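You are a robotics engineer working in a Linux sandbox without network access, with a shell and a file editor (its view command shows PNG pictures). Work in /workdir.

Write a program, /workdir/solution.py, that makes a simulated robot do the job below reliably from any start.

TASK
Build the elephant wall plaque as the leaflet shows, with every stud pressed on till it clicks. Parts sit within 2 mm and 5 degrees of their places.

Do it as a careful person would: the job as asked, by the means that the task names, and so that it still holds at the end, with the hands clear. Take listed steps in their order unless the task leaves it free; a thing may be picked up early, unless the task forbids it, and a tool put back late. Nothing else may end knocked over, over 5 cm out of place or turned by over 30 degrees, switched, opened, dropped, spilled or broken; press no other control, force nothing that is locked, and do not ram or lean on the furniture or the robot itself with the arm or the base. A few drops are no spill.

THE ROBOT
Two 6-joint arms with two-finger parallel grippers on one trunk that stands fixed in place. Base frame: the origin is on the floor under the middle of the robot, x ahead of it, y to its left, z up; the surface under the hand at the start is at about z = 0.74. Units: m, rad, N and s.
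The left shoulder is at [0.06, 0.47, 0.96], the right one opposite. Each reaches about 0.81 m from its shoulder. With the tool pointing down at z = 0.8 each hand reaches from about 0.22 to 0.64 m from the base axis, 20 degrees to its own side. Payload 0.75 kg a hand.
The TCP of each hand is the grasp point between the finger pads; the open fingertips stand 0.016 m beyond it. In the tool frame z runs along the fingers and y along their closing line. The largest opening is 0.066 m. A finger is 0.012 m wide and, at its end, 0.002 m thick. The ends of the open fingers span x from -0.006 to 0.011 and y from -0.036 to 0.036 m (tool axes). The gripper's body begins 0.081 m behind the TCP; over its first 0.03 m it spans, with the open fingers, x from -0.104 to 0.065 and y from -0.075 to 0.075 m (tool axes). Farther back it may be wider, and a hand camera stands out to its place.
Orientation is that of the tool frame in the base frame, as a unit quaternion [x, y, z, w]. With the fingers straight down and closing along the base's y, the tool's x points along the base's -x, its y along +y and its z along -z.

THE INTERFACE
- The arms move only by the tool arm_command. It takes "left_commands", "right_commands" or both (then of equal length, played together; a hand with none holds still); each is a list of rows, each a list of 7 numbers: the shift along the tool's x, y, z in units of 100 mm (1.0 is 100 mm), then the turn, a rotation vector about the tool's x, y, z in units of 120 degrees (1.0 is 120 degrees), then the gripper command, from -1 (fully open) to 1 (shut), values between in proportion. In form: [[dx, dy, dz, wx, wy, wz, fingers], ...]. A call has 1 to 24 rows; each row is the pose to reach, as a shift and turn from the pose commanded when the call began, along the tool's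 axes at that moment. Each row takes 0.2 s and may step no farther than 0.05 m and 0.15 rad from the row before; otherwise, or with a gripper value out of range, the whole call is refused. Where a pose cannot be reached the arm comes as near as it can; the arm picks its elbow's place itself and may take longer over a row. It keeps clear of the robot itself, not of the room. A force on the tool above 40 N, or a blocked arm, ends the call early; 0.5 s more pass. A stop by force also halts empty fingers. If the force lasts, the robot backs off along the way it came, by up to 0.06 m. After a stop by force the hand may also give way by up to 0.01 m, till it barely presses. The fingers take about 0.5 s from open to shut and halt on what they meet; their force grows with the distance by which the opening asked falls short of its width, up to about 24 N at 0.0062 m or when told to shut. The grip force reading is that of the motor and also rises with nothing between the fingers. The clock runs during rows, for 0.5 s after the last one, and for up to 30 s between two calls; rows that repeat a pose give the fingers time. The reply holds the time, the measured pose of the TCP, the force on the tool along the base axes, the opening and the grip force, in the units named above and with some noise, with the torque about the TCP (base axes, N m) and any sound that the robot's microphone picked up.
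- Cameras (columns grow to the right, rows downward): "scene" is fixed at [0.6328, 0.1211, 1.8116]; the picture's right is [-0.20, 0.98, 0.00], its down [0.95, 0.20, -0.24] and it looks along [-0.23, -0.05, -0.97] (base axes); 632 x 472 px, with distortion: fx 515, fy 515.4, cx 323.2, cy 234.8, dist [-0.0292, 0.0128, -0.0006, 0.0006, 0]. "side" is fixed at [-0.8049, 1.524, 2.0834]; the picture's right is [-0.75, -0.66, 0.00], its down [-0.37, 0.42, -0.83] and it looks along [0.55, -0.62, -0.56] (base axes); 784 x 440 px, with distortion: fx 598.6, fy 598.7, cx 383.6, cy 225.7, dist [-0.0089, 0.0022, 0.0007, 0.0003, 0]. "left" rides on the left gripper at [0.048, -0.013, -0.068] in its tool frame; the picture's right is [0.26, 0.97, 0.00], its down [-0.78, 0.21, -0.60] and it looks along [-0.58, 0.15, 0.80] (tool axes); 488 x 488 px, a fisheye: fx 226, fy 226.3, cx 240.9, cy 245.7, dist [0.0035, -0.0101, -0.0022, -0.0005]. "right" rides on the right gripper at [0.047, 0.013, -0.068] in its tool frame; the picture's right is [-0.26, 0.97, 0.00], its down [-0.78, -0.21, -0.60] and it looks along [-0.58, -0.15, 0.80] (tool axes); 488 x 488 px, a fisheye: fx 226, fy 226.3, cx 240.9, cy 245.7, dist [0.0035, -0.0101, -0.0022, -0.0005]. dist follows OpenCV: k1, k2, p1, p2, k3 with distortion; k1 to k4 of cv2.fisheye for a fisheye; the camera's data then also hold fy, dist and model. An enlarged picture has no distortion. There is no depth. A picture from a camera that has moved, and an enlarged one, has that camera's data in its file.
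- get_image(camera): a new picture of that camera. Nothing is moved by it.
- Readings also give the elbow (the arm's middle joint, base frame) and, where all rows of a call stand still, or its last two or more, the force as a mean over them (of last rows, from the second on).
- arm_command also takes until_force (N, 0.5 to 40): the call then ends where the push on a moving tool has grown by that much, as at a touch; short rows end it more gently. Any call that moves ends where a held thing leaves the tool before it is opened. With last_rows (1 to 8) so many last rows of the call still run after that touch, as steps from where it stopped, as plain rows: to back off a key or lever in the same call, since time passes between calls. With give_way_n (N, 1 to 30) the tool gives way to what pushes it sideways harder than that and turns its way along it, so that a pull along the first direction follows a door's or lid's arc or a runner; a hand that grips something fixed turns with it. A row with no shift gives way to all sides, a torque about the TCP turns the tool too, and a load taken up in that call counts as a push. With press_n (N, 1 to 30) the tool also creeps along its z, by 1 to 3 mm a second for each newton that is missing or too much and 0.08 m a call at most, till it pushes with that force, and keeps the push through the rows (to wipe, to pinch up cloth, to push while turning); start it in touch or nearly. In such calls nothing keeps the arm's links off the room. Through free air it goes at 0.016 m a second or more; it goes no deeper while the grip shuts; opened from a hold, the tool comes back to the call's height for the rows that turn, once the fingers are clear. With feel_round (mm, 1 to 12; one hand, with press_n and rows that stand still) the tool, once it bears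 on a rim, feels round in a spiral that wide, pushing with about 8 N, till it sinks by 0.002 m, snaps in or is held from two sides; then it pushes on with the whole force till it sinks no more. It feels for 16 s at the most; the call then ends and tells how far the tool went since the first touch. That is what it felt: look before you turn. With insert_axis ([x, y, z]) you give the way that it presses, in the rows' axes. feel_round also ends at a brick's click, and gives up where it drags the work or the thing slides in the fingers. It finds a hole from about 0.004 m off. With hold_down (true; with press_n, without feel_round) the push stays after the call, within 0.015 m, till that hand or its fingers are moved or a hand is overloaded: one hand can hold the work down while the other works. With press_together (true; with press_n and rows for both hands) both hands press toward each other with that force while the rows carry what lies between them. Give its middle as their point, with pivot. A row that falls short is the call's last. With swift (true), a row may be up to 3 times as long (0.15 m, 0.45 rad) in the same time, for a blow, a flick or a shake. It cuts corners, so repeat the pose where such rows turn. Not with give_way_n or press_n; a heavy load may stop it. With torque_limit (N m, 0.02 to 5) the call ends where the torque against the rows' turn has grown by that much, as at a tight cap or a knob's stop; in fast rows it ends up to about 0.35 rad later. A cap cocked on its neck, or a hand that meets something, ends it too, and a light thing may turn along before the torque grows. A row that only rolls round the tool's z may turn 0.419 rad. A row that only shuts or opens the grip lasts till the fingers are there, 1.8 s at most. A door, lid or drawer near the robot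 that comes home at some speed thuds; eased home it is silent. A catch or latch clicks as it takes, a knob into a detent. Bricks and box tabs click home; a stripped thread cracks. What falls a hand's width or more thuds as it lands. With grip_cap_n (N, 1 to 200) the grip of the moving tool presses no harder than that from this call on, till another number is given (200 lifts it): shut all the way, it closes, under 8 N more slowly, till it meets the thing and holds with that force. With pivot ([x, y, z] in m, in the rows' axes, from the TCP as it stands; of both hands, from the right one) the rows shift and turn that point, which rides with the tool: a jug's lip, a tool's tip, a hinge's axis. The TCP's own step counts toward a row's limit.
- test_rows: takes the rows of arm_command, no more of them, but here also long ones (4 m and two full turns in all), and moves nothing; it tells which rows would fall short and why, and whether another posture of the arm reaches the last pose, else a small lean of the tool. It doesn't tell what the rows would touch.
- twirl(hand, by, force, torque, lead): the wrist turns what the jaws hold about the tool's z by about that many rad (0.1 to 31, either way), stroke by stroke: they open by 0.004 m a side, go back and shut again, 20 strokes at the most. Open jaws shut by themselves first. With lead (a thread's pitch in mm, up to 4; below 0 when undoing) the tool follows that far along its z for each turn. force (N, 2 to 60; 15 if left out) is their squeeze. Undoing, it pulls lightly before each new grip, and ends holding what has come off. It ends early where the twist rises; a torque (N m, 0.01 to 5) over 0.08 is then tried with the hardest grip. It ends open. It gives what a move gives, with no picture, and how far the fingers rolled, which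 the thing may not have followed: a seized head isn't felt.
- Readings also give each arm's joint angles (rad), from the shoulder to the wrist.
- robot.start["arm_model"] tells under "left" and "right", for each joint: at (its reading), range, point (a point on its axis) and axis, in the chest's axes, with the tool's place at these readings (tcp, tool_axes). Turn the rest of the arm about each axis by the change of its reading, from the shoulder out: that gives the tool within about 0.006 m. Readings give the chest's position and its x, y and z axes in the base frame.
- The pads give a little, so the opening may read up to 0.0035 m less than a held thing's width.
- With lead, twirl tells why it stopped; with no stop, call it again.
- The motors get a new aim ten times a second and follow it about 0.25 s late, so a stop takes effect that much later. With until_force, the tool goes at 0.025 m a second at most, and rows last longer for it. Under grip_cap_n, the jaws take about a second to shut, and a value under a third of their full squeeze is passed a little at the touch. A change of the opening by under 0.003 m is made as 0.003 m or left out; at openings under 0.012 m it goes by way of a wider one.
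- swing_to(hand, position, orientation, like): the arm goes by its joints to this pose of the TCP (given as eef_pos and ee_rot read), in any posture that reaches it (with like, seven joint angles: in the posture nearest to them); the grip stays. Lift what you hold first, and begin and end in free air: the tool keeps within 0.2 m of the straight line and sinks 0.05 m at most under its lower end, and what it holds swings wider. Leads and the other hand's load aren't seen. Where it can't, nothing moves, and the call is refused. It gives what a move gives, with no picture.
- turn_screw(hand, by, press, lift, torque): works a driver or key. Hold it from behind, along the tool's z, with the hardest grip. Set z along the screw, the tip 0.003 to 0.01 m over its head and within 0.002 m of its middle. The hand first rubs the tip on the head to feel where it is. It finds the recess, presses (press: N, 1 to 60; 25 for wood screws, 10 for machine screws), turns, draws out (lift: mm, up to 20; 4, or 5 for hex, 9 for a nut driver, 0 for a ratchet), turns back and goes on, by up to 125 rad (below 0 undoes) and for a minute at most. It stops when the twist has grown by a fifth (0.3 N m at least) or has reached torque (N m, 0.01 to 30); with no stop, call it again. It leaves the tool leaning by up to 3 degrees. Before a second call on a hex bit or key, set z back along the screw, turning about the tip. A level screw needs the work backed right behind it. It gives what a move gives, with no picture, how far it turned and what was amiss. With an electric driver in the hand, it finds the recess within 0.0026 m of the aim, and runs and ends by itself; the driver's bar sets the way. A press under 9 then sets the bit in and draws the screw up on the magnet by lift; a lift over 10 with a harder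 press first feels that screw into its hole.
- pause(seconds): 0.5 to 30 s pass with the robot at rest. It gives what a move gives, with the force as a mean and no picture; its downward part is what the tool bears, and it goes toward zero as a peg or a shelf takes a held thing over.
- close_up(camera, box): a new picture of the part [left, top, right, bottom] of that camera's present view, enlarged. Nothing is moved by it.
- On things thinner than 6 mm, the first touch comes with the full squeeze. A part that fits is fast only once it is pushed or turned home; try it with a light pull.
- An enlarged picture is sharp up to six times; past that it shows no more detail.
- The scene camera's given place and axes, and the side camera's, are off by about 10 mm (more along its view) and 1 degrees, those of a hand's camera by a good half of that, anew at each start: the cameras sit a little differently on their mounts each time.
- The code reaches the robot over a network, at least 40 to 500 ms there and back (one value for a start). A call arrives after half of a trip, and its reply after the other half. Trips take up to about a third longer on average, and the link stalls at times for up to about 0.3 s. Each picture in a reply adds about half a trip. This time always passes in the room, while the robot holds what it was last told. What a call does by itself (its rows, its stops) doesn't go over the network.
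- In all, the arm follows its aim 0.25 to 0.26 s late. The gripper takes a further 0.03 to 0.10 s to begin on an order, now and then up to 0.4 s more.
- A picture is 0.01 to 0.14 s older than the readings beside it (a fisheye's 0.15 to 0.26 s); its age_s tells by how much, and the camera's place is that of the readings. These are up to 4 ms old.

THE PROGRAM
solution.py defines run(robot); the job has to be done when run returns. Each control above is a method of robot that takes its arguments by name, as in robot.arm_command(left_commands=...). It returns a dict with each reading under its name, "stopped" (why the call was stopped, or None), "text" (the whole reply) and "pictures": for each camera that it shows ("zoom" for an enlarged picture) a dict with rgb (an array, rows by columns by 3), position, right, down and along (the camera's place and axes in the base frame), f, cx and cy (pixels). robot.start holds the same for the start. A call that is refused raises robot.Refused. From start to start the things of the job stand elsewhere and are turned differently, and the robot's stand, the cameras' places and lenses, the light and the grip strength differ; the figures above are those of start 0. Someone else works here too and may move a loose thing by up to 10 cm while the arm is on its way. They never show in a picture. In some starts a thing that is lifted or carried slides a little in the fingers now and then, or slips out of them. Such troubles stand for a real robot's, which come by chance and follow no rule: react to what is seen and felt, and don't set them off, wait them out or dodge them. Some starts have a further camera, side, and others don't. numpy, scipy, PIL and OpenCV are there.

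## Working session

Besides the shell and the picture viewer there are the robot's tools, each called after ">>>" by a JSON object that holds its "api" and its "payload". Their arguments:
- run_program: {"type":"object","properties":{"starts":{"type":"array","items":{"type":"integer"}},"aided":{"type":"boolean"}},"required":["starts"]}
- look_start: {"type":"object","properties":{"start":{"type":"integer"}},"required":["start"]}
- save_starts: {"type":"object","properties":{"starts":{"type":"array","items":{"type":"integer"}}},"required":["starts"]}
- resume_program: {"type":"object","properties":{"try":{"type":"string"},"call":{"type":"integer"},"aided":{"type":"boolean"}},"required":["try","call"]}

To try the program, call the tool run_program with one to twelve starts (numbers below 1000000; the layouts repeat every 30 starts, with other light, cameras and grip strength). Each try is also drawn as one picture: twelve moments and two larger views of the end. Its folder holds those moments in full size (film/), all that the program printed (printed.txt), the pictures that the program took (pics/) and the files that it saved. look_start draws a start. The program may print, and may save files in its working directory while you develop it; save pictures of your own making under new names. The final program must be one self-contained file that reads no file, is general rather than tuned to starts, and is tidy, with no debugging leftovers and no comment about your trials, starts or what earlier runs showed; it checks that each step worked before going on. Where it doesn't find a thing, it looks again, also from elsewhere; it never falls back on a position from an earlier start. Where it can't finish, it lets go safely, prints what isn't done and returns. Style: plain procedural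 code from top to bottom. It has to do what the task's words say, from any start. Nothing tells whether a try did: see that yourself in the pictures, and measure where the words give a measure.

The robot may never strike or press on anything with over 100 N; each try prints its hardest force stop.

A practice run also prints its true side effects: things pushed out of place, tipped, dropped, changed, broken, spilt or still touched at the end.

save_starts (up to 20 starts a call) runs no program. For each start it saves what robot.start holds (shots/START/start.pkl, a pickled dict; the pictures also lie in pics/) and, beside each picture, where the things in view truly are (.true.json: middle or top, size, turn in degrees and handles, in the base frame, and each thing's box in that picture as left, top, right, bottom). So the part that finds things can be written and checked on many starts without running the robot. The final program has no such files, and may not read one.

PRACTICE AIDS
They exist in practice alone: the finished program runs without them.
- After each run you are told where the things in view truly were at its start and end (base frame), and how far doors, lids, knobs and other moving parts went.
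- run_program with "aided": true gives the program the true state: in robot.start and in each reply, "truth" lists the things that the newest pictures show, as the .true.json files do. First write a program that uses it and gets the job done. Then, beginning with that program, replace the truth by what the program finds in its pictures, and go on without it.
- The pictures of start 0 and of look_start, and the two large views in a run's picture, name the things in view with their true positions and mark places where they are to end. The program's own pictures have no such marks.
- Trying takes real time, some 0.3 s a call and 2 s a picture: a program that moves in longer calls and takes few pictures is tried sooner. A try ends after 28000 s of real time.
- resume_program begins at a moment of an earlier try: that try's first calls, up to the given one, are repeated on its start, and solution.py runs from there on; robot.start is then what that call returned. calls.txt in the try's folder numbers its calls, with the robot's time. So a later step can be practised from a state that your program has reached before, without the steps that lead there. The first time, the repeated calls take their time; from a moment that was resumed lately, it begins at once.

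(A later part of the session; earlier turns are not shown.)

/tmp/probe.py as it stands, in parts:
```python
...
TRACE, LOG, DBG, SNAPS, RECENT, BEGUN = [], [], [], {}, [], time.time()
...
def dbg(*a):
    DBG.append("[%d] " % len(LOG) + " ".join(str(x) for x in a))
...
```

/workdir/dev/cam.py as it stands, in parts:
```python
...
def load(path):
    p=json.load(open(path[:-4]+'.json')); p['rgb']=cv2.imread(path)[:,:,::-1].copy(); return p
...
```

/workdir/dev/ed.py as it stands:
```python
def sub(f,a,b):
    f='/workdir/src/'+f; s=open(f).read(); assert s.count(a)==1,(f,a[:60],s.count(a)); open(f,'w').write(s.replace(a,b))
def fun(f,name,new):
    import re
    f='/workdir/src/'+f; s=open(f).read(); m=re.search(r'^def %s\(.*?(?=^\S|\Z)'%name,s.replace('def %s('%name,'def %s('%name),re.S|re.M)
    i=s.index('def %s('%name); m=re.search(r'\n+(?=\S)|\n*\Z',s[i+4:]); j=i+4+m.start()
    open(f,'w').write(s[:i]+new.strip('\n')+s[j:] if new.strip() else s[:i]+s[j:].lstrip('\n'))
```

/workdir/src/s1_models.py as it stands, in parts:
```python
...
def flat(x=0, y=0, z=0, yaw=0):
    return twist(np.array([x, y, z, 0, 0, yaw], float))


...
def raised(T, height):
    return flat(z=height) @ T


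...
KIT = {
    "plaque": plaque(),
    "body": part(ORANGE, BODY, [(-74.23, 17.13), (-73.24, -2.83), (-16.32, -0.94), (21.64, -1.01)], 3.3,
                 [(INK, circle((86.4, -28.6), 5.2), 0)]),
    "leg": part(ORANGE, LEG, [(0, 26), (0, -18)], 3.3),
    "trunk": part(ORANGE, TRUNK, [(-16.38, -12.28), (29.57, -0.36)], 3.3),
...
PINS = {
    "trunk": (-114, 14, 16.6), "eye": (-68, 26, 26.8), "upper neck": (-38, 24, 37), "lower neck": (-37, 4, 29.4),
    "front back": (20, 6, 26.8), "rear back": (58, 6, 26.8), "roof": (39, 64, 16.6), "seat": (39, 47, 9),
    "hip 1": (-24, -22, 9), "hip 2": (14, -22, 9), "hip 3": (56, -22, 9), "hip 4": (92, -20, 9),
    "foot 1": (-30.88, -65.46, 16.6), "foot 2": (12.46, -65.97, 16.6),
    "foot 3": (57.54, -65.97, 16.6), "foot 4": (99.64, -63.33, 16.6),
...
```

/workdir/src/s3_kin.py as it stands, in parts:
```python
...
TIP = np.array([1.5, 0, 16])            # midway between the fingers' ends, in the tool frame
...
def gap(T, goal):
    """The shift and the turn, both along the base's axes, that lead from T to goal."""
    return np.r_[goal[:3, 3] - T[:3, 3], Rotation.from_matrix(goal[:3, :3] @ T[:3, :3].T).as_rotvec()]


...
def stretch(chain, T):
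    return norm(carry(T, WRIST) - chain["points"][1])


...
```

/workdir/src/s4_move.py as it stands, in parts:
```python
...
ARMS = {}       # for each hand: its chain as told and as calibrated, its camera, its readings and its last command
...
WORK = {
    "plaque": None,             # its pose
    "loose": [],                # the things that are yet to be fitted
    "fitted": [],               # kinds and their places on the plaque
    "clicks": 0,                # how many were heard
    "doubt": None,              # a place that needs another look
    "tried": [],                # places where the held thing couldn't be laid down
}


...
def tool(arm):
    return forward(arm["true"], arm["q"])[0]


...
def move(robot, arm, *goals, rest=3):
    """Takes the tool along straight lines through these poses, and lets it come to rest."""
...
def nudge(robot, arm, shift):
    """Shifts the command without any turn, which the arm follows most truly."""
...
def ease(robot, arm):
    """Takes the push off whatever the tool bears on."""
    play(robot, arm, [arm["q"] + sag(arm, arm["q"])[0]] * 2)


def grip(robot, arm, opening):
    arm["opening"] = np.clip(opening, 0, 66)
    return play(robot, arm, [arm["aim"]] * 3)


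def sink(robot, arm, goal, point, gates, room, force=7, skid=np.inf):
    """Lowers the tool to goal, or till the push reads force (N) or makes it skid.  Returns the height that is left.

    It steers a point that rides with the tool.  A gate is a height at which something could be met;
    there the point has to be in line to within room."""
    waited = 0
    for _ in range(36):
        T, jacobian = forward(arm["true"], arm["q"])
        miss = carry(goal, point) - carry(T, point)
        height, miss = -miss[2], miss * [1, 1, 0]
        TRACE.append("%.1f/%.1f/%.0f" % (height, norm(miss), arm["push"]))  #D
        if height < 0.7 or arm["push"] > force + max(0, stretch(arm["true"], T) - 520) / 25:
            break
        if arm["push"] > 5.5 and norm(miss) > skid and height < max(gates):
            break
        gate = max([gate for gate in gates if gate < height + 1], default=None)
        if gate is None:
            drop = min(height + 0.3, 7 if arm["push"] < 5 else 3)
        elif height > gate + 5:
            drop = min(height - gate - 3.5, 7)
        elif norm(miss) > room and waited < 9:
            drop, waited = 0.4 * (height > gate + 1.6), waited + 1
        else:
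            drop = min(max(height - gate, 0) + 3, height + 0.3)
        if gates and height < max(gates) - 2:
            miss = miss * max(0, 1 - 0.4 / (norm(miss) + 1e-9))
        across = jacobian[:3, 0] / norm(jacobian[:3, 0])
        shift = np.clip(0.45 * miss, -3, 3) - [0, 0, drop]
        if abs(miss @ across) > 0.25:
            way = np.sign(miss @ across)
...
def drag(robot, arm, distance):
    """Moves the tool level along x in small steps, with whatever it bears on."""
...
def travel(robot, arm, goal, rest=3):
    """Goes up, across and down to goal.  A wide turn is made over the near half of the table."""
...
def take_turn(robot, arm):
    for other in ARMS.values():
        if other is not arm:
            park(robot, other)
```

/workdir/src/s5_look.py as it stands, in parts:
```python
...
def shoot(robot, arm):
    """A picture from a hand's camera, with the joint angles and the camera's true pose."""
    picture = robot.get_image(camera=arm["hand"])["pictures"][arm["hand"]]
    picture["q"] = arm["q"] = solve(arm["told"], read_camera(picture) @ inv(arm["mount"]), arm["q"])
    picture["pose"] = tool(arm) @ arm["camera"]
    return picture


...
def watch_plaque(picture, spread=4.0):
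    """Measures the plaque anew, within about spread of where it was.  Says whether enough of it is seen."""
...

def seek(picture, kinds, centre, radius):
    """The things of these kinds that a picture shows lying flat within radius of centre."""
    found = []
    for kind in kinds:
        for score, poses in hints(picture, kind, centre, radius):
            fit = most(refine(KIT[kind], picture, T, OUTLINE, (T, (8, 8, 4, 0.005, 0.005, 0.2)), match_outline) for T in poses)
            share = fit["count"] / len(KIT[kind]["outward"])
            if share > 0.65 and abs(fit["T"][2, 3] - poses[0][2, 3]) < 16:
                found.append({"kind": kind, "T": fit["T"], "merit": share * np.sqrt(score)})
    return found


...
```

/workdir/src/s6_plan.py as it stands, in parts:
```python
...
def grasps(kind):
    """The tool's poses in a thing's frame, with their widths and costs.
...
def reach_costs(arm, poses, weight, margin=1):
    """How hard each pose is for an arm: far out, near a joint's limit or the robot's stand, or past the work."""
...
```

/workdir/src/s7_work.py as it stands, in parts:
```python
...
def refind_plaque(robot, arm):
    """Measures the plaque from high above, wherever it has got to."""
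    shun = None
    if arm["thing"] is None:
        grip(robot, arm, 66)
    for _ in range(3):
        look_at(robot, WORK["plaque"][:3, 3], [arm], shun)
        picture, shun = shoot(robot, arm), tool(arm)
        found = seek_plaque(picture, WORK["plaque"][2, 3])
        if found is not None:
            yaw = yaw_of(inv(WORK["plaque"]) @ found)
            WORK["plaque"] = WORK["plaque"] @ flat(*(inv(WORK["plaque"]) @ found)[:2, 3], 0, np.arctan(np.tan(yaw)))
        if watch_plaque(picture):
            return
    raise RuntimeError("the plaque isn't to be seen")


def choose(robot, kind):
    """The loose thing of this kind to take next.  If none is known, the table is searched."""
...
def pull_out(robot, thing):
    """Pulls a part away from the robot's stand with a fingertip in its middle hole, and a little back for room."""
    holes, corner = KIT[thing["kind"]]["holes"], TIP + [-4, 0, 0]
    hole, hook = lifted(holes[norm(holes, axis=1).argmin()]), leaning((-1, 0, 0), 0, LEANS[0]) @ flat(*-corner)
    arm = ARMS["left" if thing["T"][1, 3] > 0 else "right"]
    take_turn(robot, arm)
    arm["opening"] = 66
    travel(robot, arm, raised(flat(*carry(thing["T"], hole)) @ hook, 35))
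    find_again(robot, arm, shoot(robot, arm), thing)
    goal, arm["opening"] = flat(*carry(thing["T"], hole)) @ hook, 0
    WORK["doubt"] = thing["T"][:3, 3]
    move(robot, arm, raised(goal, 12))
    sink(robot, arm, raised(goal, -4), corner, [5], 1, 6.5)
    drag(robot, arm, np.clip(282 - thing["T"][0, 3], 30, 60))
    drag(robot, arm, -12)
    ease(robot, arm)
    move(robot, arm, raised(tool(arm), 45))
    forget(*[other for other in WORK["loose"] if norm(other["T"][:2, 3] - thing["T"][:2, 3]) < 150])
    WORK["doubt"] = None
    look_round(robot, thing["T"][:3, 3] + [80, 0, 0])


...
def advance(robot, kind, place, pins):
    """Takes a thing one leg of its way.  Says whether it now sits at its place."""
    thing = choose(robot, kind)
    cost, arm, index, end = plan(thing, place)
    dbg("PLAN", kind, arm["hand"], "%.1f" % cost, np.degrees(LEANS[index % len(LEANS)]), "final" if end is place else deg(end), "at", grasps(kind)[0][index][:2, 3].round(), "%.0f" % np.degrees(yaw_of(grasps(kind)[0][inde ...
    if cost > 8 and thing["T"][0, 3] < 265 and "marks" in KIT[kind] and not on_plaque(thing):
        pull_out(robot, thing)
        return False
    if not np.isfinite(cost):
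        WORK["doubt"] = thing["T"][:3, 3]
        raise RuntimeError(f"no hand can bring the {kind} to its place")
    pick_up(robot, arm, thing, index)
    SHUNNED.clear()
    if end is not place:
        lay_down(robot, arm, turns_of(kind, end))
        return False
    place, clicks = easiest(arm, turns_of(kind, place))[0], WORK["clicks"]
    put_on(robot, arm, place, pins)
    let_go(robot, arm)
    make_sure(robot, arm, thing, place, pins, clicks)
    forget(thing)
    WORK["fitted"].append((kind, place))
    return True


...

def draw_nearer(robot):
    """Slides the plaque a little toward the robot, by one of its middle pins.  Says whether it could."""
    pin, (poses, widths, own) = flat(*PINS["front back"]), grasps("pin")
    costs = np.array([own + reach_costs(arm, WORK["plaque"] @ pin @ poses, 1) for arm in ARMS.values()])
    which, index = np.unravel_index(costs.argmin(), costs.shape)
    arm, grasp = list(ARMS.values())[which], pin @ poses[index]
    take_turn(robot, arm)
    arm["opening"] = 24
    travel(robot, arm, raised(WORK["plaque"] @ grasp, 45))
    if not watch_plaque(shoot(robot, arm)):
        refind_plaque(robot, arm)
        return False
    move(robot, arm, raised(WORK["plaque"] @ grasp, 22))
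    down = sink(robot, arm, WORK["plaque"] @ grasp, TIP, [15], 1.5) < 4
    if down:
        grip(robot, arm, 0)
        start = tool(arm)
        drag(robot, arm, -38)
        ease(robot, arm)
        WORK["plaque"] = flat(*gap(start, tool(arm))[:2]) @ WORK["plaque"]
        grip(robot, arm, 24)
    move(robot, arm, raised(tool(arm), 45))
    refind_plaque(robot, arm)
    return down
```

```bash
cd /workdir; rm -rf /tmp/src_028; cp -r src /tmp/src_028; cat > dev/e_.py <<'EOF'
from ed import *
sub("s4_move.py", '''    waited = 0
    for _ in range(36):''', '''    waits = []
    for _ in range(48):''')
sub("s4_move.py", '''            drop = min(height + 0.3, 7 if arm["push"] < 5 else 3)''',
 '''            drop = min(height + 0.3, np.clip(stretch(arm["true"], T) / 70, 3.5, 7) if arm["push"] < 5 else 3)''')
sub("s4_move.py", '''        elif norm(miss) > room and waited < 9:
            drop, waited = 0.4 * (height > gate + 1.6), waited + 1''', '''        elif norm(miss) > room and waits.count(gate) < 9:
            drop, waits = 0.4 * (height > gate + 1.6), waits + [gate]''')
fun("s4_move.py", "drag", '''def drag(robot, arm, shift):
    """Moves the tool level in small steps, with whatever it bears on."""
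    goal = flat(*shift, -0.3) @ tool(arm)
    for _ in range(24):
        miss = gap(tool(arm), goal)[:3]
        TRACE.append("%s%.0f" % (miss.round(), arm["push"]))  #D
        if miss[:2] @ shift < 2 * norm(shift) or nudge(robot, arm, np.clip(0.7 * miss, -4, 4))["stopped"]:
            break
    dbg("drag", " ".join(TRACE)); TRACE.clear()  #D
''')
sub("s4_move.py", '''    "tried": [],                # places where the held thing couldn't be laid down
''', '''    "tried": [],                # places where the held thing couldn't be laid down
    "slides": [],               # how far the hands have slid the plaque, each time
''')
sub("s7_work.py", '''    sink(robot, arm, raised(goal, -4), corner, [5], 1, 6.5)
    drag(robot, arm, np.clip(282 - thing["T"][0, 3], 30, 60))
    drag(robot, arm, -12)''', '''    sink(robot, arm, raised(goal, -2.5), corner, [3.5], 1, 6.5)
    drag(robot, arm, (np.clip(282 - thing["T"][0, 3], 30, 60), 0))
    drag(robot, arm, (-12, 0))''')
fun("s7_work.py", "draw_nearer", '''def slide_plaque(robot):
    """If the plaque is hard to reach, slides it by a pin that is still free: no more than 38 mm in all."""
    here, slid = WORK["plaque"][:2, 3], sum(WORK["slides"])
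    wanted = slid + 38 * np.sign(np.clip(here, (345, -20), (455, 200)) - here)
    shift = wanted / max(1, norm(wanted) / 38) - slid
    if norm(shift) < 15 or len(WORK["slides"]) > 3 or "cloth" in dict(WORK["fitted"]):
        return
    WORK["slides"].append(np.zeros(2))
    pin, (poses, widths, own) = flat(*PINS["front back"]), grasps("pin")
    costs = np.array([own + sum(reach_costs(arm, end @ WORK["plaque"] @ pin @ poses, 0.5) for end in (flat(), flat(*shift)))
                      for arm in ARMS.values()])
    which, index = np.unravel_index(costs.argmin(), costs.shape)
    arm, grasp = list(ARMS.values())[which], pin @ poses[index]
    take_turn(robot, arm)
    arm["opening"] = 24
    travel(robot, arm, raised(WORK["plaque"] @ grasp, 45))
    if watch_plaque(shoot(robot, arm)):
        move(robot, arm, raised(WORK["plaque"] @ grasp, 22))
        if sink(robot, arm, WORK["plaque"] @ grasp, TIP, [15], 1.5) < 4:
            grip(robot, arm, 0)
            start = tool(arm)
            drag(robot, arm, shift)
            ease(robot, arm)
            WORK["slides"][-1] = shift
            WORK["plaque"] = flat(*gap(start, tool(arm))[:2]) @ WORK["plaque"]
            grip(robot, arm, 24)
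        move(robot, arm, raised(tool(arm), 45))
    refind_plaque(robot, arm)
''')
sub("s7_work.py", '''    thing = choose(robot, kind)
    cost, arm''', '''    slide_plaque(robot)
    thing = choose(robot, kind)
    cost, arm''')
sub("s9_run.py", '''    for _ in range(3):
        if WORK["plaque"][0, 3] < 455 or draw_nearer(robot):
            break
''', '')
sub("s5_look.py", '''            share = fit["count"] / len(KIT[kind]["outward"])
            if share > 0.65 and abs(fit["T"][2, 3] - poses[0][2, 3]) < 16:
                found.append({"kind": kind, "T": fit["T"], "merit": share * np.sqrt(score)})''',
'''            share = fit["count"] / len(KIT[kind]["outward"])
            merit = share * np.sqrt(score)
            if share > 0.65 and abs(fit["T"][2, 3] - poses[0][2, 3]) < 16 and (merit > 0.65 or not by_leaflet(fit["T"])):
                found.append({"kind": kind, "T": fit["T"], "merit": merit})''')
sub("s5_look.py", '''def seek(picture, kinds''', '''def by_leaflet(T):
    """Whether a pose lies behind the plaque, where the leaflet's drawings might pass for things."""
    x, y = T[:2, 3] - WORK["plaque"][:2, 3]
    return x > 150 and abs(y) < 200


def seek(picture, kinds''')
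EOF
cd dev; python e_.py; cd ..; sh dev/mk.sh full.py; grep -h "survey" runs/028_start14/dbg.txt; python - <<'EOF'
import pickle,numpy as np
np.set_printoptions(precision=0,suppress=True)
d=pickle.load(open("/workdir/runs/028_start14/log.pkl","rb"))
s=pickle.loads(list(d["snaps"].values())[0])[1]
print(s["plaque"][:3,3])
for t in s["loose"]: print(t["kind"],t["T"][:3,3],"%.2f"%t["merit"])
EOF
```

```text
[24] survey left 200 
[26] survey left 340 bod0.86
[28] survey left 480 bod0.86
[70] survey right 200 bod0.86 leg0.75 leg0.40
[227] survey left 200 
[229] survey left 340 
[231] survey left 480 
[235] survey right 200 
[237] survey right 340 leg0.77 leg0.76 leg0.69
[390. 164. 749.]
body [244. 476. 751.] 0.86
leg [ 260. -107.  750.] 0.75
leg [638. 258. 750.] 0.40
```

>>> {"api": "run_program", "payload": {"starts": [4,6,16,18,9,2,10,11], "aided": true}}

```text
start 4: the program ran to its end; ended at 2616 s after 1464 calls; force stops 0; side effects: none; picture: runs/029_start4/film.png
truly, at the start (base frame, m): elephant plaque middle [0.473, 0.103, 0.765], turned -85.0 degrees; elephant body middle [0.327, 0.444, 0.75], turned -92.0 degrees; elephant trunk middle [0.429, 0.504, 0.75], turned -92.0 degrees; red howdah middle [0.537, -0.149, 0.75], turned -94.0 degrees; elephant head middle [0.426, 0.38, 0.75], turned -92.0 degrees; saddle cloth middle [0.676, 0.385, 0.745], turned -98.0 degrees; elephant ear middle [0.534, 0.401, 0.75], turned -12.0 degrees; elephant leg middle [0.343, -0.117, 0.75], turned -94.0 degrees; elephant leg middle [0.339, -0.172, 0.75], turned -94.0 degrees; elephant leg middle [0.335, -0.228, 0.75], turned -94.0 degrees; elephant leg middle [0.33, -0.284, 0.75], turned -94.0 degrees; mirror stud middle [0.465, -0.1, 0.75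], turned 165.0 degrees; mirror stud middle [0.459, -0.146, 0.75], turned -71.0 degrees; mirror stud middle [0.478, -0.224, 0.75], turned 147.0 degrees; mirror stud middle [0.456, -0.259, 0.75], turned -94.0 degrees; mirror stud middle [0.453, -0.301, 0.75], turned -94.0 degrees
truly, at the end (base frame, m): elephant plaque middle [0.437, 0.103, 0.765], turned -87.0 degrees; elephant body middle [0.445, 0.066, 0.758], turned -87.0 degrees; elephant trunk middle [0.457, 0.202, 0.758], turned -86.0 degrees; red howdah middle [0.503, 0.068, 0.758], turned -87.0 degrees; elephant head middle [0.426, 0.38, 0.75], turned -92.0 degrees; saddle cloth middle [0.676, 0.385, 0.745], turned -98.0 degrees; elephant ear middle [0.534, 0.401, 0.75], turned -12.0 degrees; elephant leg middle [0.393, 0.045, 0.758], turned -84.0 degrees; elephant leg middle [0.391, 0.089, 0.758], turned -89.0 degrees; elephant leg middle [0.397, 0.005, 0.758], turned -77.0 degrees; elephant leg middle [0.388, 0.13, 0.758], turned -96.0 degrees; mirror stud middle [0.465, -0.1, 0.75], turned 165.0 degrees; mirror stud middle [0.459, -0.146, 0.75], turned -71.0 degrees; mirror stud middle [0.478, -0.224, 0.75], turned 147.0 degrees; mirror stud middle [0.456, -0.259, 0.75], turned -94.0 degrees; mirror stud middle [0.453, -0.301, 0.75], turned -94.0 degrees
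Trying again: the leg isn't where it was.
Trying again: no cloth is to be seen.
Trying again: no cloth is to be seen.
Trying again: no cloth is to be seen.
Trying again: no cloth is to be seen.
Trying again: no cloth is to be seen.
Trying again: no cloth is to be seen.
Trying again: no cloth is to be seen.
Trying again: no cloth is to be seen.
Trying again: no cloth is to be seen.
Trying again: no cloth is to be seen.
Trying again: no cloth is to be seen.
Trying again: no cloth is to be seen.
Trying again: no cloth is to be seen.
Trying again: no cloth is to be seen.
Not fitted: cloth, head, ear, yellow stud, yellow stud, yellow stud, yellow stud, mirror stud, mirror stud, mirror stud, mirror stud, mirror stud, black stud.

start 6: the program ran to its end; ended at 1574 s after 1325 calls; force stops 0; side effects: none; picture: runs/029_start6/film.png
truly, at the start (base frame, m): elephant plaque middle [0.371, 0.124, 0.765], turned -105.0 degrees; elephant body middle [0.281, 0.449, 0.75], turned -92.0 degrees; elephant trunk middle [0.383, 0.507, 0.75], turned -92.0 degrees; red howdah middle [0.508, -0.132, 0.75], turned -90.0 degrees; elephant head middle [0.379, 0.383, 0.75], turned -92.0 degrees; saddle cloth middle [0.488, 0.499, 0.75], turned -92.0 degrees; elephant ear middle [0.51, 0.406, 0.75], turned 31.0 degrees; elephant leg middle [0.313, -0.114, 0.75], turned -90.0 degrees; elephant leg middle [0.293, -0.184, 0.75], turned 85.0 degrees; elephant leg middle [0.313, -0.226, 0.75], turned -90.0 degrees; elephant leg middle [0.313, -0.282, 0.75], turned -90.0 degrees; mirror stud middle [0.438, -0.102, 0.75], turned 83.0 degrees; mirror stud middle [0.469, -0.19, 0.75], turned -34.0 degrees; mirror stud middle [0.436, -0.204, 0.75], turned -90.0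 degrees; mirror stud middle [0.436, -0.248, 0.75], turned -90.0 degrees; mirror stud middle [0.436, -0.29, 0.75], turned -90.0 degrees
truly, at the end (base frame, m): elephant plaque middle [0.371, 0.129, 0.765], turned -105.0 degrees; elephant body middle [0.367, 0.091, 0.758], turned -105.0 degrees; elephant trunk middle [0.422, 0.216, 0.758], turned -105.0 degrees; red howdah middle [0.423, 0.075, 0.758], turned -104.0 degrees; elephant head middle [0.402, 0.177, 0.768], turned -104.0 degrees; saddle cloth middle [0.374, 0.088, 0.768], turned -105.0 degrees; elephant ear middle [0.393, 0.157, 0.778], turned -105.0 degrees; elephant leg middle [0.311, 0.087, 0.758], turned -103.0 degrees; elephant leg middle [0.334, 0.169, 0.758], turned -113.0 degrees; elephant leg middle [0.303, 0.049, 0.758], turned -95.0 degrees; elephant leg middle [0.322, 0.13, 0.758], turned -107.0 degrees; mirror stud middle [0.404, 0.159, 0.789], turned -98.0 degrees; mirror stud middle [0.362, 0.071, 0.779], turned 112.0 degrees; mirror stud middle [0.372, 0.108, 0.779], turned 104.0 degrees; mirror stud middle [0.423, 0.075, 0.769], turned -93.0 degrees; mirror stud middle [0.414, 0.235, 0.769], turned 133.0 degrees
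Trying again: the howdah sits too badly in the fingers.
Trying again: the mirror stud sits too badly in the fingers.
The plaque is built.

start 16: the program ran to its end; ended at 1969 s after 1249 calls; force stops 0; side effects: none; picture: runs/029_start16/film.png
truly, at the start (base frame, m): elephant plaque middle [0.501, 0.037, 0.765], turned -6.0 degrees; elephant body middle [0.359, 0.352, 0.75], turned -92.0 degrees; elephant trunk middle [0.461, 0.411, 0.75], turned -92.0 degrees; red howdah middle [0.595, -0.169, 0.75], turned -43.0 degrees; elephant head middle [0.457, 0.287, 0.75], turned -92.0 degrees; saddle cloth middle [0.569, 0.374, 0.75], turned 71.0 degrees; elephant ear middle [0.704, 0.35, 0.745], turned 30.0 degrees; elephant leg middle [0.379, -0.164, 0.75], turned 58.0 degrees; elephant leg middle [0.41, -0.228, 0.75], turned -89.0 degrees; elephant leg middle [0.411, -0.284, 0.75], turned -89.0 degrees; elephant leg middle [0.412, -0.34, 0.75], turned -89.0 degrees; mirror stud middle [0.592, -0.27, 0.75], turned 112.0 degrees; mirror stud middle [0.525, -0.199, 0.75], turned 161.0 degrees; mirror stud middle [0.44, -0.153, 0.75], turned -105.0 degrees; mirror stud middle [0.535, -0.303, 0.75], turned -89.0 degrees; mirror stud middle [0.536, -0.345, 0.75], turned -89.0 degrees
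truly, at the end (base frame, m): elephant plaque middle [0.461, 0.031, 0.765], turned -5.0 degrees; elephant body middle [0.5, 0.034, 0.758], turned -5.0 degrees; elephant trunk middle [0.366, 0.066, 0.758], turned -5.0 degrees; red howdah middle [0.506, 0.092, 0.758], turned -5.0 degrees; elephant head middle [0.409, 0.053, 0.768], turned -5.0 degrees; saddle cloth middle [0.501, 0.041, 0.768], turned -5.0 degrees; elephant ear middle [0.43, 0.048, 0.778], turned -3.0 degrees; elephant leg middle [0.428, -0.013, 0.758], turned -14.0 degrees; elephant leg middle [0.552, -0.022, 0.758], turned 5.0 degrees; elephant leg middle [0.512, -0.02, 0.758], turned -3.0 degrees; elephant leg middle [0.469, -0.017, 0.758], turned -7.0 degrees; mirror stud middle [0.482, 0.036, 0.779], turned 148.0 degrees; mirror stud middle [0.349, 0.055, 0.769], turned -167.0 degrees; mirror stud middle [0.52, 0.033, 0.779], turned 153.0 degrees; mirror stud middle [0.506, 0.092, 0.769], turned 88.0 degrees; mirror stud middle [0.425, 0.059, 0.789], turned -144.0 degrees
Trying again: the leg isn't where it was.
Trying again: a tray's rim is in the way beside the yellow stud.
The plaque is built.

start 18: the program ran to its end; ended at 2229 s after 1497 calls; force stops 0; side effects: none; picture: runs/029_start18/film.png
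truly, at the start (base frame, m): elephant plaque middle [0.469, 0.057, 0.765], turned 93.0 degrees; elephant body middle [0.383, 0.383, 0.75], turned -90.0 degrees; elephant trunk middle [0.483, 0.444, 0.75], turned -90.0 degrees; red howdah middle [0.589, -0.167, 0.75], turned -85.0 degrees; elephant head middle [0.483, 0.32, 0.75], turned -90.0 degrees; saddle cloth middle [0.73, 0.367, 0.745], turned 116.0 degrees; elephant ear middle [0.604, 0.37, 0.75], turned 142.0 degrees; elephant leg middle [0.4, -0.196, 0.75], turned -84.0 degrees; elephant leg middle [0.407, -0.251, 0.75], turned -84.0 degrees; elephant leg middle [0.413, -0.307, 0.75], turned -84.0 degrees; elephant leg middle [0.419, -0.362, 0.75], turned -84.0 degrees; mirror stud middle [0.538, -0.215, 0.75], turned 61.0 degrees; mirror stud middle [0.575, -0.25, 0.75], turned 45.0 degrees; mirror stud middle [0.533, -0.271, 0.75], turned -84.0 degrees; mirror stud middle [0.538, -0.314, 0.75], turned -84.0 degrees; mirror stud middle [0.543, -0.356, 0.75], turned -84.0 degrees
truly, at the end (base frame, m): elephant plaque middle [0.431, 0.059, 0.765], turned 95.0 degrees; elephant body middle [0.421, 0.097, 0.758], turned 95.0 degrees; elephant trunk middle [0.413, -0.04, 0.758], turned 95.0 degrees; red howdah middle [0.363, 0.092, 0.758], turned 96.0 degrees; elephant head middle [0.419, 0.004, 0.768], turned 96.0 degrees; saddle cloth middle [0.414, 0.097, 0.768], turned 96.0 degrees; elephant ear middle [0.42, 0.026, 0.778], turned 94.0 degrees; elephant leg middle [0.473, 0.119, 0.758], turned 97.0 degrees; elephant leg middle [0.477, 0.075, 0.758], turned 93.0 degrees; elephant leg middle [0.468, 0.158, 0.758], turned 105.0 degrees; elephant leg middle [0.48, 0.034, 0.758], turned 85.0 degrees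; mirror stud middle [0.427, -0.055, 0.769], turned 127.0 degrees; mirror stud middle [0.423, 0.079, 0.779], turned 118.0 degrees; mirror stud middle [0.41, 0.019, 0.789], turned 10.0 degrees; mirror stud middle [0.42, 0.117, 0.779], turned 85.0 degrees; mirror stud middle [0.364, 0.093, 0.769], turned 38.0 degrees
Trying again: the fingers have missed the howdah.
Trying again: the fingers don't get down beside the howdah.
Trying again: the fingers have missed the howdah.
Trying again: the fingers don't get down beside the howdah.
Trying again: the fingers don't get down beside the howdah.
Trying again: the mirror stud isn't where it was.
Trying again: the mirror stud isn't where it was.
The plaque is built.

start 9: the program ran to its end; ended at 1917 s after 1493 calls; force stops 0; side effects: none; picture: runs/029_start9/film.png
truly, at the start (base frame, m): elephant plaque middle [0.36, 0.166, 0.765], turned -177.0 degrees; elephant body middle [0.222, 0.518, 0.75], turned -95.0 degrees; elephant trunk middle [0.327, 0.57, 0.75], turned -95.0 degrees; red howdah middle [0.425, -0.08, 0.75], turned -84.0 degrees; elephant head middle [0.315, 0.447, 0.75], turned -95.0 degrees; saddle cloth middle [0.585, 0.493, 0.745], turned -34.0 degrees; elephant ear middle [0.45, 0.338, 0.745], turned -99.0 degrees; elephant leg middle [0.229, -0.084, 0.75], turned -84.0 degrees; elephant leg middle [0.235, -0.14, 0.75], turned -84.0 degrees; elephant leg middle [0.242, -0.195, 0.75], turned -84.0 degrees; elephant leg middle [0.248, -0.251, 0.75], turned -84.0 degrees; mirror stud middle [0.328, -0.14, 0.75], turned -160.0 degrees; mirror stud middle [0.357, -0.116, 0.75], turned -84.0 degrees; mirror stud middle [0.362, -0.159, 0.75], turned -84.0 degrees;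 mirror stud middle [0.367, -0.203, 0.75], turned -84.0 degrees; mirror stud middle [0.371, -0.245, 0.75], turned -84.0 degrees
truly, at the end (base frame, m): elephant plaque middle [0.362, 0.165, 0.765], turned -177.0 degrees; elephant body middle [0.324, 0.157, 0.758], turned -177.0 degrees; elephant trunk middle [0.461, 0.144, 0.758], turned -177.0 degrees; red howdah middle [0.327, 0.099, 0.758], turned -177.0 degrees; elephant head middle [0.418, 0.152, 0.768], turned -177.0 degrees; saddle cloth middle [0.324, 0.15, 0.768], turned -176.0 degrees; elephant ear middle [0.395, 0.153, 0.778], turned -177.0 degrees; elephant leg middle [0.348, 0.212, 0.758], turned -179.0 degrees; elephant leg middle [0.389, 0.214, 0.758], turned 175.0 degrees; elephant leg middle [0.304, 0.21, 0.758], turned -175.0 degrees; elephant leg middle [0.265, 0.205, 0.758], turned -167.0 degrees; mirror stud middle [0.305, 0.156, 0.779], turned 70.0 degrees; mirror stud middle [0.327, 0.099, 0.769], turned -138.0 degrees; mirror stud middle [0.401, 0.143, 0.789], turned -62.0 degrees; mirror stud middle [0.343, 0.158, 0.779], turned 3.0 degrees; mirror stud middle [0.477, 0.158, 0.769], turned 67.0 degrees
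Trying again: the head isn't where it was.
The plaque is built.

start 2: the program ran to its end; ended at 1543 s after 1159 calls; force stops 0; side effects: none; picture: runs/029_start2/film.png
truly, at the start (base frame, m): elephant plaque middle [0.352, 0.057, 0.765], turned -85.0 degrees; elephant body middle [0.27, 0.413, 0.75], turned -89.0 degrees; elephant trunk middle [0.369, 0.477, 0.75], turned -89.0 degrees; red howdah middle [0.492, -0.195, 0.75], turned -88.0 degrees; elephant head middle [0.371, 0.353, 0.75], turned -89.0 degrees; saddle cloth middle [0.471, 0.393, 0.75], turned 40.0 degrees; elephant ear middle [0.607, 0.314, 0.745], turned 94.0 degrees; elephant leg middle [0.296, -0.183, 0.75], turned -88.0 degrees; elephant leg middle [0.298, -0.239, 0.75], turned -88.0 degrees; elephant leg middle [0.3, -0.295, 0.75], turned -88.0 degrees; elephant leg middle [0.301, -0.351, 0.75], turned -88.0 degrees; mirror stud middle [0.374, -0.229, 0.75], turned -21.0 degrees; mirror stud middle [0.418, -0.153, 0.75], turned -169.0 degrees; mirror stud middle [0.422, -0.269, 0.75], turned -88.0 degrees; mirror stud middle [0.424, -0.313, 0.75], turned -88.0 degrees; mirror stud middle [0.425, -0.355, 0.75], turned -88.0 degrees
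truly, at the end (base frame, m): elephant plaque middle [0.386, 0.053, 0.765], turned -81.0 degrees; elephant body middle [0.398, 0.016, 0.758], turned -81.0 degrees; elephant trunk middle [0.397, 0.154, 0.758], turned -81.0 degrees; red howdah middle [0.456, 0.025, 0.758], turned -80.0 degrees; elephant head middle [0.394, 0.109, 0.768], turned -81.0 degrees; saddle cloth middle [0.406, 0.016, 0.768], turned -81.0 degrees; elephant ear middle [0.395, 0.088, 0.778], turned -81.0 degrees; elephant leg middle [0.348, -0.009, 0.758], turned -79.0 degrees; elephant leg middle [0.357, -0.048, 0.758], turned -71.0 degrees; elephant leg middle [0.342, 0.034, 0.758], turned -83.0 degrees; elephant leg middle [0.335, 0.075, 0.758], turned -90.0 degrees; mirror stud middle [0.404, 0.094, 0.789], turned 75.0 degrees; mirror stud middle [0.396, 0.034, 0.779], turned 113.0 degrees; mirror stud middle [0.456, 0.025, 0.769], turned -150.0 degrees; mirror stud middle [0.382, 0.168, 0.769], turned 140.0 degrees; mirror stud middle [0.402, -0.003, 0.779], turned -67.0 degrees
The plaque is built.

start 10: the program ran to its end; ended at 1475 s after 1014 calls; force stops 0; side effects: none; picture: runs/029_start10/film.png
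truly, at the start (base frame, m): elephant plaque middle [0.442, 0.006, 0.765], turned -98.0 degrees; elephant body middle [0.329, 0.339, 0.75], turned -91.0 degrees; elephant trunk middle [0.43, 0.399, 0.75], turned -91.0 degrees; red howdah middle [0.535, -0.243, 0.75], turned -86.0 degrees; elephant head middle [0.427, 0.275, 0.75], turned -91.0 degrees; saddle cloth middle [0.514, 0.29, 0.75], turned 90.0 degrees; elephant ear middle [0.659, 0.349, 0.745], turned -111.0 degrees; elephant leg middle [0.339, -0.239, 0.75], turned -86.0 degrees; elephant leg middle [0.343, -0.295, 0.75], turned -86.0 degrees; elephant leg middle [0.347, -0.351, 0.75], turned -86.0 degrees; elephant leg middle [0.351, -0.407, 0.75], turned -86.0 degrees; mirror stud middle [0.532, -0.302, 0.75], turned 29.0 degrees; mirror stud middle [0.465, -0.276, 0.75], turned -86.0 degrees; mirror stud middle [0.405, -0.261, 0.75], turned -166.0 degrees; mirror stud middle [0.472, -0.364, 0.75], turned -86.0 degrees; mirror stud middle [0.475, -0.405, 0.75], turned -86.0 degrees
truly, at the end (base frame, m): elephant plaque middle [0.366, 0.012, 0.765], turned -97.0 degrees; elephant body middle [0.367, -0.027, 0.758], turned -97.0 degrees; elephant trunk middle [0.404, 0.105, 0.758], turned -97.0 degrees; red howdah middle [0.424, -0.035, 0.758], turned -97.0 degrees; elephant head middle [0.389, 0.064, 0.768], turned -97.0 degrees; saddle cloth middle [0.374, -0.028, 0.768], turned -97.0 degrees; elephant ear middle [0.383, 0.043, 0.778], turned -97.0 degrees; elephant leg middle [0.312, -0.037, 0.758], turned -96.0 degrees; elephant leg middle [0.317, 0.006, 0.758], turned -99.0 degrees; elephant leg middle [0.308, -0.077, 0.758], turned -88.0 degrees; elephant leg middle [0.323, 0.047, 0.758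], turned -106.0 degrees; mirror stud middle [0.394, 0.046, 0.789], turned 82.0 degrees; mirror stud middle [0.369, -0.009, 0.779], turned 15.0 degrees; mirror stud middle [0.424, -0.035, 0.769], turned 125.0 degrees; mirror stud middle [0.394, 0.123, 0.769], turned -20.0 degrees; mirror stud middle [0.364, -0.047, 0.779], turned 116.0 degrees
The plaque is built.

start 11: the program ran to its end; ended at 1265 s after 1069 calls; force stops 0; side effects: none; picture: runs/029_start11/film.png
truly, at the start (base frame, m): elephant plaque middle [0.352, 0.055, 0.765], turned -81.0 degrees; elephant body middle [0.27, 0.403, 0.75], turned -88.0 degrees; elephant trunk middle [0.369, 0.468, 0.75], turned -88.0 degrees; red howdah middle [0.501, -0.224, 0.75], turned -44.0 degrees; elephant head middle [0.372, 0.344, 0.75], turned -88.0 degrees; saddle cloth middle [0.474, 0.431, 0.75], turned -178.0 degrees; elephant ear middle [0.626, 0.41, 0.745], turned 131.0 degrees; elephant leg middle [0.282, -0.21, 0.75], turned 98.0 degrees; elephant leg middle [0.31, -0.263, 0.75], turned 107.0 degrees; elephant leg middle [0.319, -0.312, 0.75], turned -82.0 degrees; elephant leg middle [0.327, -0.367, 0.75], turned -82.0 degrees; mirror stud middle [0.43, -0.154, 0.75], turned 71.0 degrees; mirror stud middle [0.414, -0.211, 0.75], turned -170.0 degrees; mirror stud middle [0.438, -0.271, 0.75], turned -82.0 degrees; mirror stud middle [0.444, -0.315, 0.75], turned -82.0 degrees; mirror stud middle [0.45, -0.357, 0.75], turned -82.0 degrees
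truly, at the end (base frame, m): elephant plaque middle [0.341, 0.048, 0.765], turned -81.0 degrees; elephant body middle [0.353, 0.012, 0.758], turned -81.0 degrees; elephant trunk middle [0.353, 0.149, 0.758], turned -82.0 degrees; red howdah middle [0.41, 0.02, 0.758], turned -81.0 degrees; elephant head middle [0.35, 0.105, 0.768], turned -81.0 degrees; saddle cloth middle [0.36, 0.012, 0.768], turned -82.0 degrees; elephant ear middle [0.35, 0.083, 0.778], turned -82.0 degrees; elephant leg middle [0.29, 0.071, 0.758], turned -90.0 degrees; elephant leg middle [0.311, -0.052, 0.758], turned -71.0 degrees; elephant leg middle [0.303, -0.014, 0.758], turned -79.0 degrees; elephant leg middle [0.296, 0.03, 0.758], turned -83.0 degrees; mirror stud middle [0.356, -0.008, 0.779], turned 79.0 degrees; mirror stud middle [0.41, 0.019, 0.769], turned -76.0 degrees; mirror stud middle [0.359, 0.089, 0.789], turned -27.0 degrees; mirror stud middle [0.35, 0.029, 0.779], turned 25.0 degrees; mirror stud middle [0.338, 0.163, 0.769], turned -20.0 degrees
Trying again: the fingers don't get down beside the trunk.
Trying again: the cloth isn't where it was.
The plaque is built.
```

```bash
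cd /workdir; grep -h "survey\|look round" runs/029_start4/dbg.txt | head -40 | cut -c1-220; for s in 2 10 11 9; do echo == $s; grep -h "drag\|seek plaque" runs/029_start$s/dbg.txt | cut -c1-200; done
```

```text
[30] survey left 200 ear0.80 hea0.78
[38] survey left 340 ear0.80 tru0.80 hea0.78 bod0.75
[46] survey left 480 ear0.80 tru0.80 hea0.78 bod0.75
[72] survey right 200 how0.81 ear0.80 tru0.80 hea0.78 bod0.75 leg0.71 leg0.71 leg0.57 yel0.78 yel0.74 mir0.67 yel0.65 mir0.56 mir0.49
[77] survey right 340 how0.81 ear0.80 tru0.80 hea0.78 bod0.75 leg0.73 leg0.72 leg0.71 leg0.71 yel0.78 yel0.75 yel0.74 yel0.68 mir0.67 mir0.65 mir0.56 mir0.52 mir0.49 bla0.84
[79] survey right 480 how0.81 ear0.80 tru0.80 hea0.78 bod0.75 leg0.73 leg0.72 leg0.71 leg0.71 yel0.78 yel0.75 yel0.74 yel0.68 mir0.67 mir0.65 mir0.56 mir0.52 mir0.49 bla0.84
[313] look round [ 356.76 -119.76  749.86] how0.81 ear0.80 tru0.80 hea0.78 leg0.73 leg0.71 yel0.78 yel0.75 yel0.74 yel0.68 mir0.67 mir0.65 mir0.56 mir0.52 mir0.49 bla0.84
[557] survey left 200 ear0.80 hea0.78 yel0.78 yel0.75 yel0.74 yel0.68 mir0.67 mir0.65 mir0.56 mir0.52 mir0.49 bla0.84
[559] survey left 340 ear0.80 hea0.78 yel0.78 yel0.75 yel0.74 yel0.68 mir0.67 mir0.65 mir0.56 mir0.52 mir0.49 bla0.84
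[561] survey left 480 ear0.80 hea0.78 yel0.78 yel0.75 yel0.74 yel0.68 mir0.67 mir0.65 mir0.56 mir0.52 mir0.49 bla0.84
[565] survey right 200 ear0.80 hea0.78 yel0.78 yel0.75 yel0.74 yel0.68 mir0.67 mir0.65 mir0.56 mir0.52 mir0.49 bla0.84
[567] survey right 340 ear0.80 hea0.78 yel0.78 yel0.75 yel0.74 yel0.68 mir0.67 mir0.65 mir0.56 mir0.52 mir0.49 bla0.84
[569] survey right 480 ear0.80 hea0.78 yel0.78 yel0.75 yel0.74 yel0.68 mir0.67 mir0.65 mir0.56 mir0.52 mir0.49 bla0.84
[573] survey left 120 ear0.80 hea0.78 yel0.78 yel0.75 yel0.74 yel0.68 mir0.67 mir0.65 mir0.56 mir0.52 mir0.49 bla0.84
[575] survey left 270 ear0.80 hea0.78 yel0.78 yel0.75 yel0.74 yel0.68 mir0.67 mir0.65 mir0.56 mir0.52 mir0.49 bla0.84
[577] survey left 420 ear0.80 hea0.78 yel0.78 yel0.75 yel0.74 yel0.68 mir0.67 mir0.65 mir0.56 mir0.52 mir0.49 bla0.84
[581] survey right 120 ear0.80 hea0.78 yel0.78 yel0.75 yel0.74 yel0.68 mir0.67 mir0.65 mir0.56 mir0.52 mir0.49 bla0.84
[583] survey right 270 ear0.80 hea0.78 yel0.78 yel0.75 yel0.74 yel0.68 mir0.67 mir0.65 mir0.56 mir0.52 mir0.49 bla0.84
[585] survey right 420 ear0.80 hea0.78 yel0.78 yel0.75 yel0.74 yel0.68 mir0.67 mir0.65 mir0.56 mir0.52 mir0.49 bla0.84
[589] survey left 0 ear0.80 hea0.78 yel0.78 yel0.75 yel0.74 yel0.68 mir0.67 mir0.65 mir0.56 mir0.52 mir0.49 bla0.84
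[591] survey left 170 ear0.80 hea0.78 yel0.78 yel0.75 yel0.74 yel0.68 mir0.67 mir0.65 mir0.56 mir0.52 mir0.49 bla0.84
[593] survey left 340 ear0.80 hea0.78 yel0.78 yel0.75 yel0.74 yel0.68 mir0.67 mir0.65 mir0.56 mir0.52 mir0.49 bla0.84
[596] survey right 0 ear0.80 hea0.78 yel0.78 yel0.75 yel0.74 yel0.68 mir0.67 mir0.65 mir0.56 mir0.52 mir0.49 bla0.84
[598] survey right 170 ear0.80 hea0.78 yel0.78 yel0.75 yel0.74 yel0.68 mir0.67 mir0.65 mir0.56 mir0.52 mir0.49 bla0.84
[600] survey right 340 ear0.80 hea0.78 yel0.78 yel0.75 yel0.74 yel0.68 mir0.67 mir0.65 mir0.56 mir0.52 mir0.49 bla0.84
[604] survey left 0 ear0.80 hea0.78 yel0.78 yel0.75 yel0.74 yel0.68 mir0.67 mir0.65 mir0.56 mir0.52 mir0.49 bla0.84
[606] survey left 270 ear0.80 hea0.78 yel0.78 yel0.75 yel0.74 yel0.68 mir0.67 mir0.65 mir0.56 mir0.52 mir0.49 bla0.84
[608] survey left 560 ear0.80 hea0.78 yel0.78 yel0.75 yel0.74 yel0.68 mir0.67 mir0.65 mir0.56 mir0.52 mir0.49 bla0.84
[612] survey right 0 ear0.80 hea0.78 yel0.78 yel0.75 yel0.74 yel0.68 mir0.67 mir0.65 mir0.56 mir0.52 mir0.49 bla0.84
[614] survey right 270 ear0.80 hea0.78 yel0.78 yel0.75 yel0.74 yel0.68 mir0.67 mir0.65 mir0.56 mir0.52 mir0.49 bla0.84
[616] survey right 560 ear0.80 hea0.78 yel0.78 yel0.75 yel0.74 yel0.68 mir0.67 mir0.65 mir0.56 mir0.52 mir0.49 bla0.84
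[622] survey left 200 ear0.80 hea0.78 yel0.78 yel0.75 yel0.74 yel0.68 mir0.67 mir0.65 mir0.56 mir0.52 mir0.49 bla0.84
[624] survey left 340 ear0.80 hea0.78 yel0.78 yel0.75 yel0.74 yel0.68 mir0.67 mir0.65 mir0.56 mir0.52 mir0.49 bla0.84
[626] survey left 480 ear0.80 hea0.78 yel0.78 yel0.75 yel0.74 yel0.68 mir0.67 mir0.65 mir0.56 mir0.52 mir0.49 bla0.84
[630] survey right 200 ear0.80 hea0.78 yel0.78 yel0.75 yel0.74 yel0.68 mir0.67 mir0.65 mir0.56 mir0.52 mir0.49 bla0.84
[632] survey right 340 ear0.80 hea0.78 yel0.78 yel0.75 yel0.74 yel0.68 mir0.67 mir0.65 mir0.56 mir0.52 mir0.49 bla0.84
[634] survey right 480 ear0.80 hea0.78 yel0.78 yel0.75 yel0.74 yel0.68 mir0.67 mir0.65 mir0.56 mir0.52 mir0.49 bla0.84
[638] survey left 120 ear0.80 hea0.78 yel0.78 yel0.75 yel0.74 yel0.68 mir0.67 mir0.65 mir0.56 mir0.52 mir0.49 bla0.84
[640] survey left 270 ear0.80 hea0.78 yel0.78 yel0.75 yel0.74 yel0.68 mir0.67 mir0.65 mir0.56 mir0.52 mir0.49 bla0.84
[642] survey left 420 ear0.80 hea0.78 yel0.78 yel0.75 yel0.74 yel0.68 mir0.67 mir0.65 mir0.56 mir0.52 mir0.49 bla0.84
== 2
[4] seek plaque [691, 669, 669, 212, 204, 91]
[100] drag [38.  0. -0.]5 [38.  0. -0.]7 [38.  0. -0.]9 [38.  0. -0.]11 [36.  1.  1.]12 [34.  2.  2.]11 [33.  3.  2.]9 [31.  3.  2.]7 [22. -2.  2.]4 [19. -2.  2.]5 [14. -2.  2.]3 [ 8. -2.  2.]0 [ 4. -
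[108] seek plaque [833, 706, 154, 135, 126, 108]
[127] drag [33.  0. -0.]7 [32. -0.  0.]11 [31.  0.  1.]7 [30. -0.  1.]5 [24. -0.  0.]3 [21. -0.  1.]6 [16. -0.  1.]3 [11. -0.  0.]3 [ 8. -0.  0.]3 [ 3. -0. -0.]4 [ 2. -0. -0.]3 [ 1. -0.  0.]3
[136] drag [-12.   0.  -0.]3 [-13.   0.   0.]3 [-12.  -0.   0.]1 [-10.  -0.  -0.]0 [-6. -1. -0.]0 [-4. -1. -1.]3 [-3. -1. -1.]6 [-2. -1. -1.]8 [-2. -1. -1.]10 [-2. -1. -1.]12
== 10
[4] seek plaque [920, 796, 275, 218, 217, 120]
[68] seek plaque [707, 668, 216, 200, 121, 79]
== 11
[4] seek plaque [798, 727, 270, 224, 116, 90]
== 9
[4] seek plaque [874, 736, 736, 138, 120, 82]
[151] drag [60.  0. -0.]6 [60. -0. -0.]8 [58. -0.  1.]5 [54.  0.  1.]5 [51. -1.  1.]4 [46.  0.  0.]4 [43. -0.  1.]3 [38. -0. -0.]4 [34. -0.  0.]4 [30. -0.  0.]3 [26. -0.  0.]4 [22. -0. -0.]3 [19. -0. 
[159] drag [-12.   0.  -0.]3 [-12.   0.  -0.]2 [-12.   0.  -0.]3 [-12.   0.  -0.]2 [-9.  1. -0.]2 [-5.  1. -1.]2 [-3.  2. -1.]4 [-3.  1. -1.]7 [-2.  1. -1.]12
[187] drag [37.  0. -0.]6 [35. -0.  0.]7 [35. -0.  1.]7 [28. -0.  0.]4 [26. -1.  1.]7 [20. -1.  0.]3 [15. -0.  0.]3 [11. -1.  0.]3 [ 7. -1.  0.]5 [ 4. -0.  0.]4 [ 1. -0.  0.]5
[197] drag [-12.   0.  -0.]5 [-12.  -0.  -0.]5 [-12.   0.  -0.]1 [-10.   0.  -1.]1 [-8.  1. -1.]2 [-6.  1. -1.]4 [-2.  2. -1.]4 [-2.  1. -1.]7 [-2.  1. -1.]9 [-2.  1. -1.]12 [-2.  1. -1.]12
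[444] drag [35.  0. -0.]12 [34.  0.  1.]11 [33.  0.  1.]11 [31. -0.  1.]6 [27. -1.  1.]5 [20.  0.  1.]5 [15. -0. -0.]3 [12.  0.  0.]2 [ 7. -0.  0.]3 [ 3. -1.  0.]2 [ 1.  0. -0.]3
[450] drag [-12.   0.  -0.]3 [-13.  -0.   0.]1 [-12.  -0.   1.]1 [-10.   0.   1.]0 [-7.  0.  0.]-0 [-3.  0.  0.]0 [-1.  1.  0.]0
```

View /workdir/runs/029_start4/film.png

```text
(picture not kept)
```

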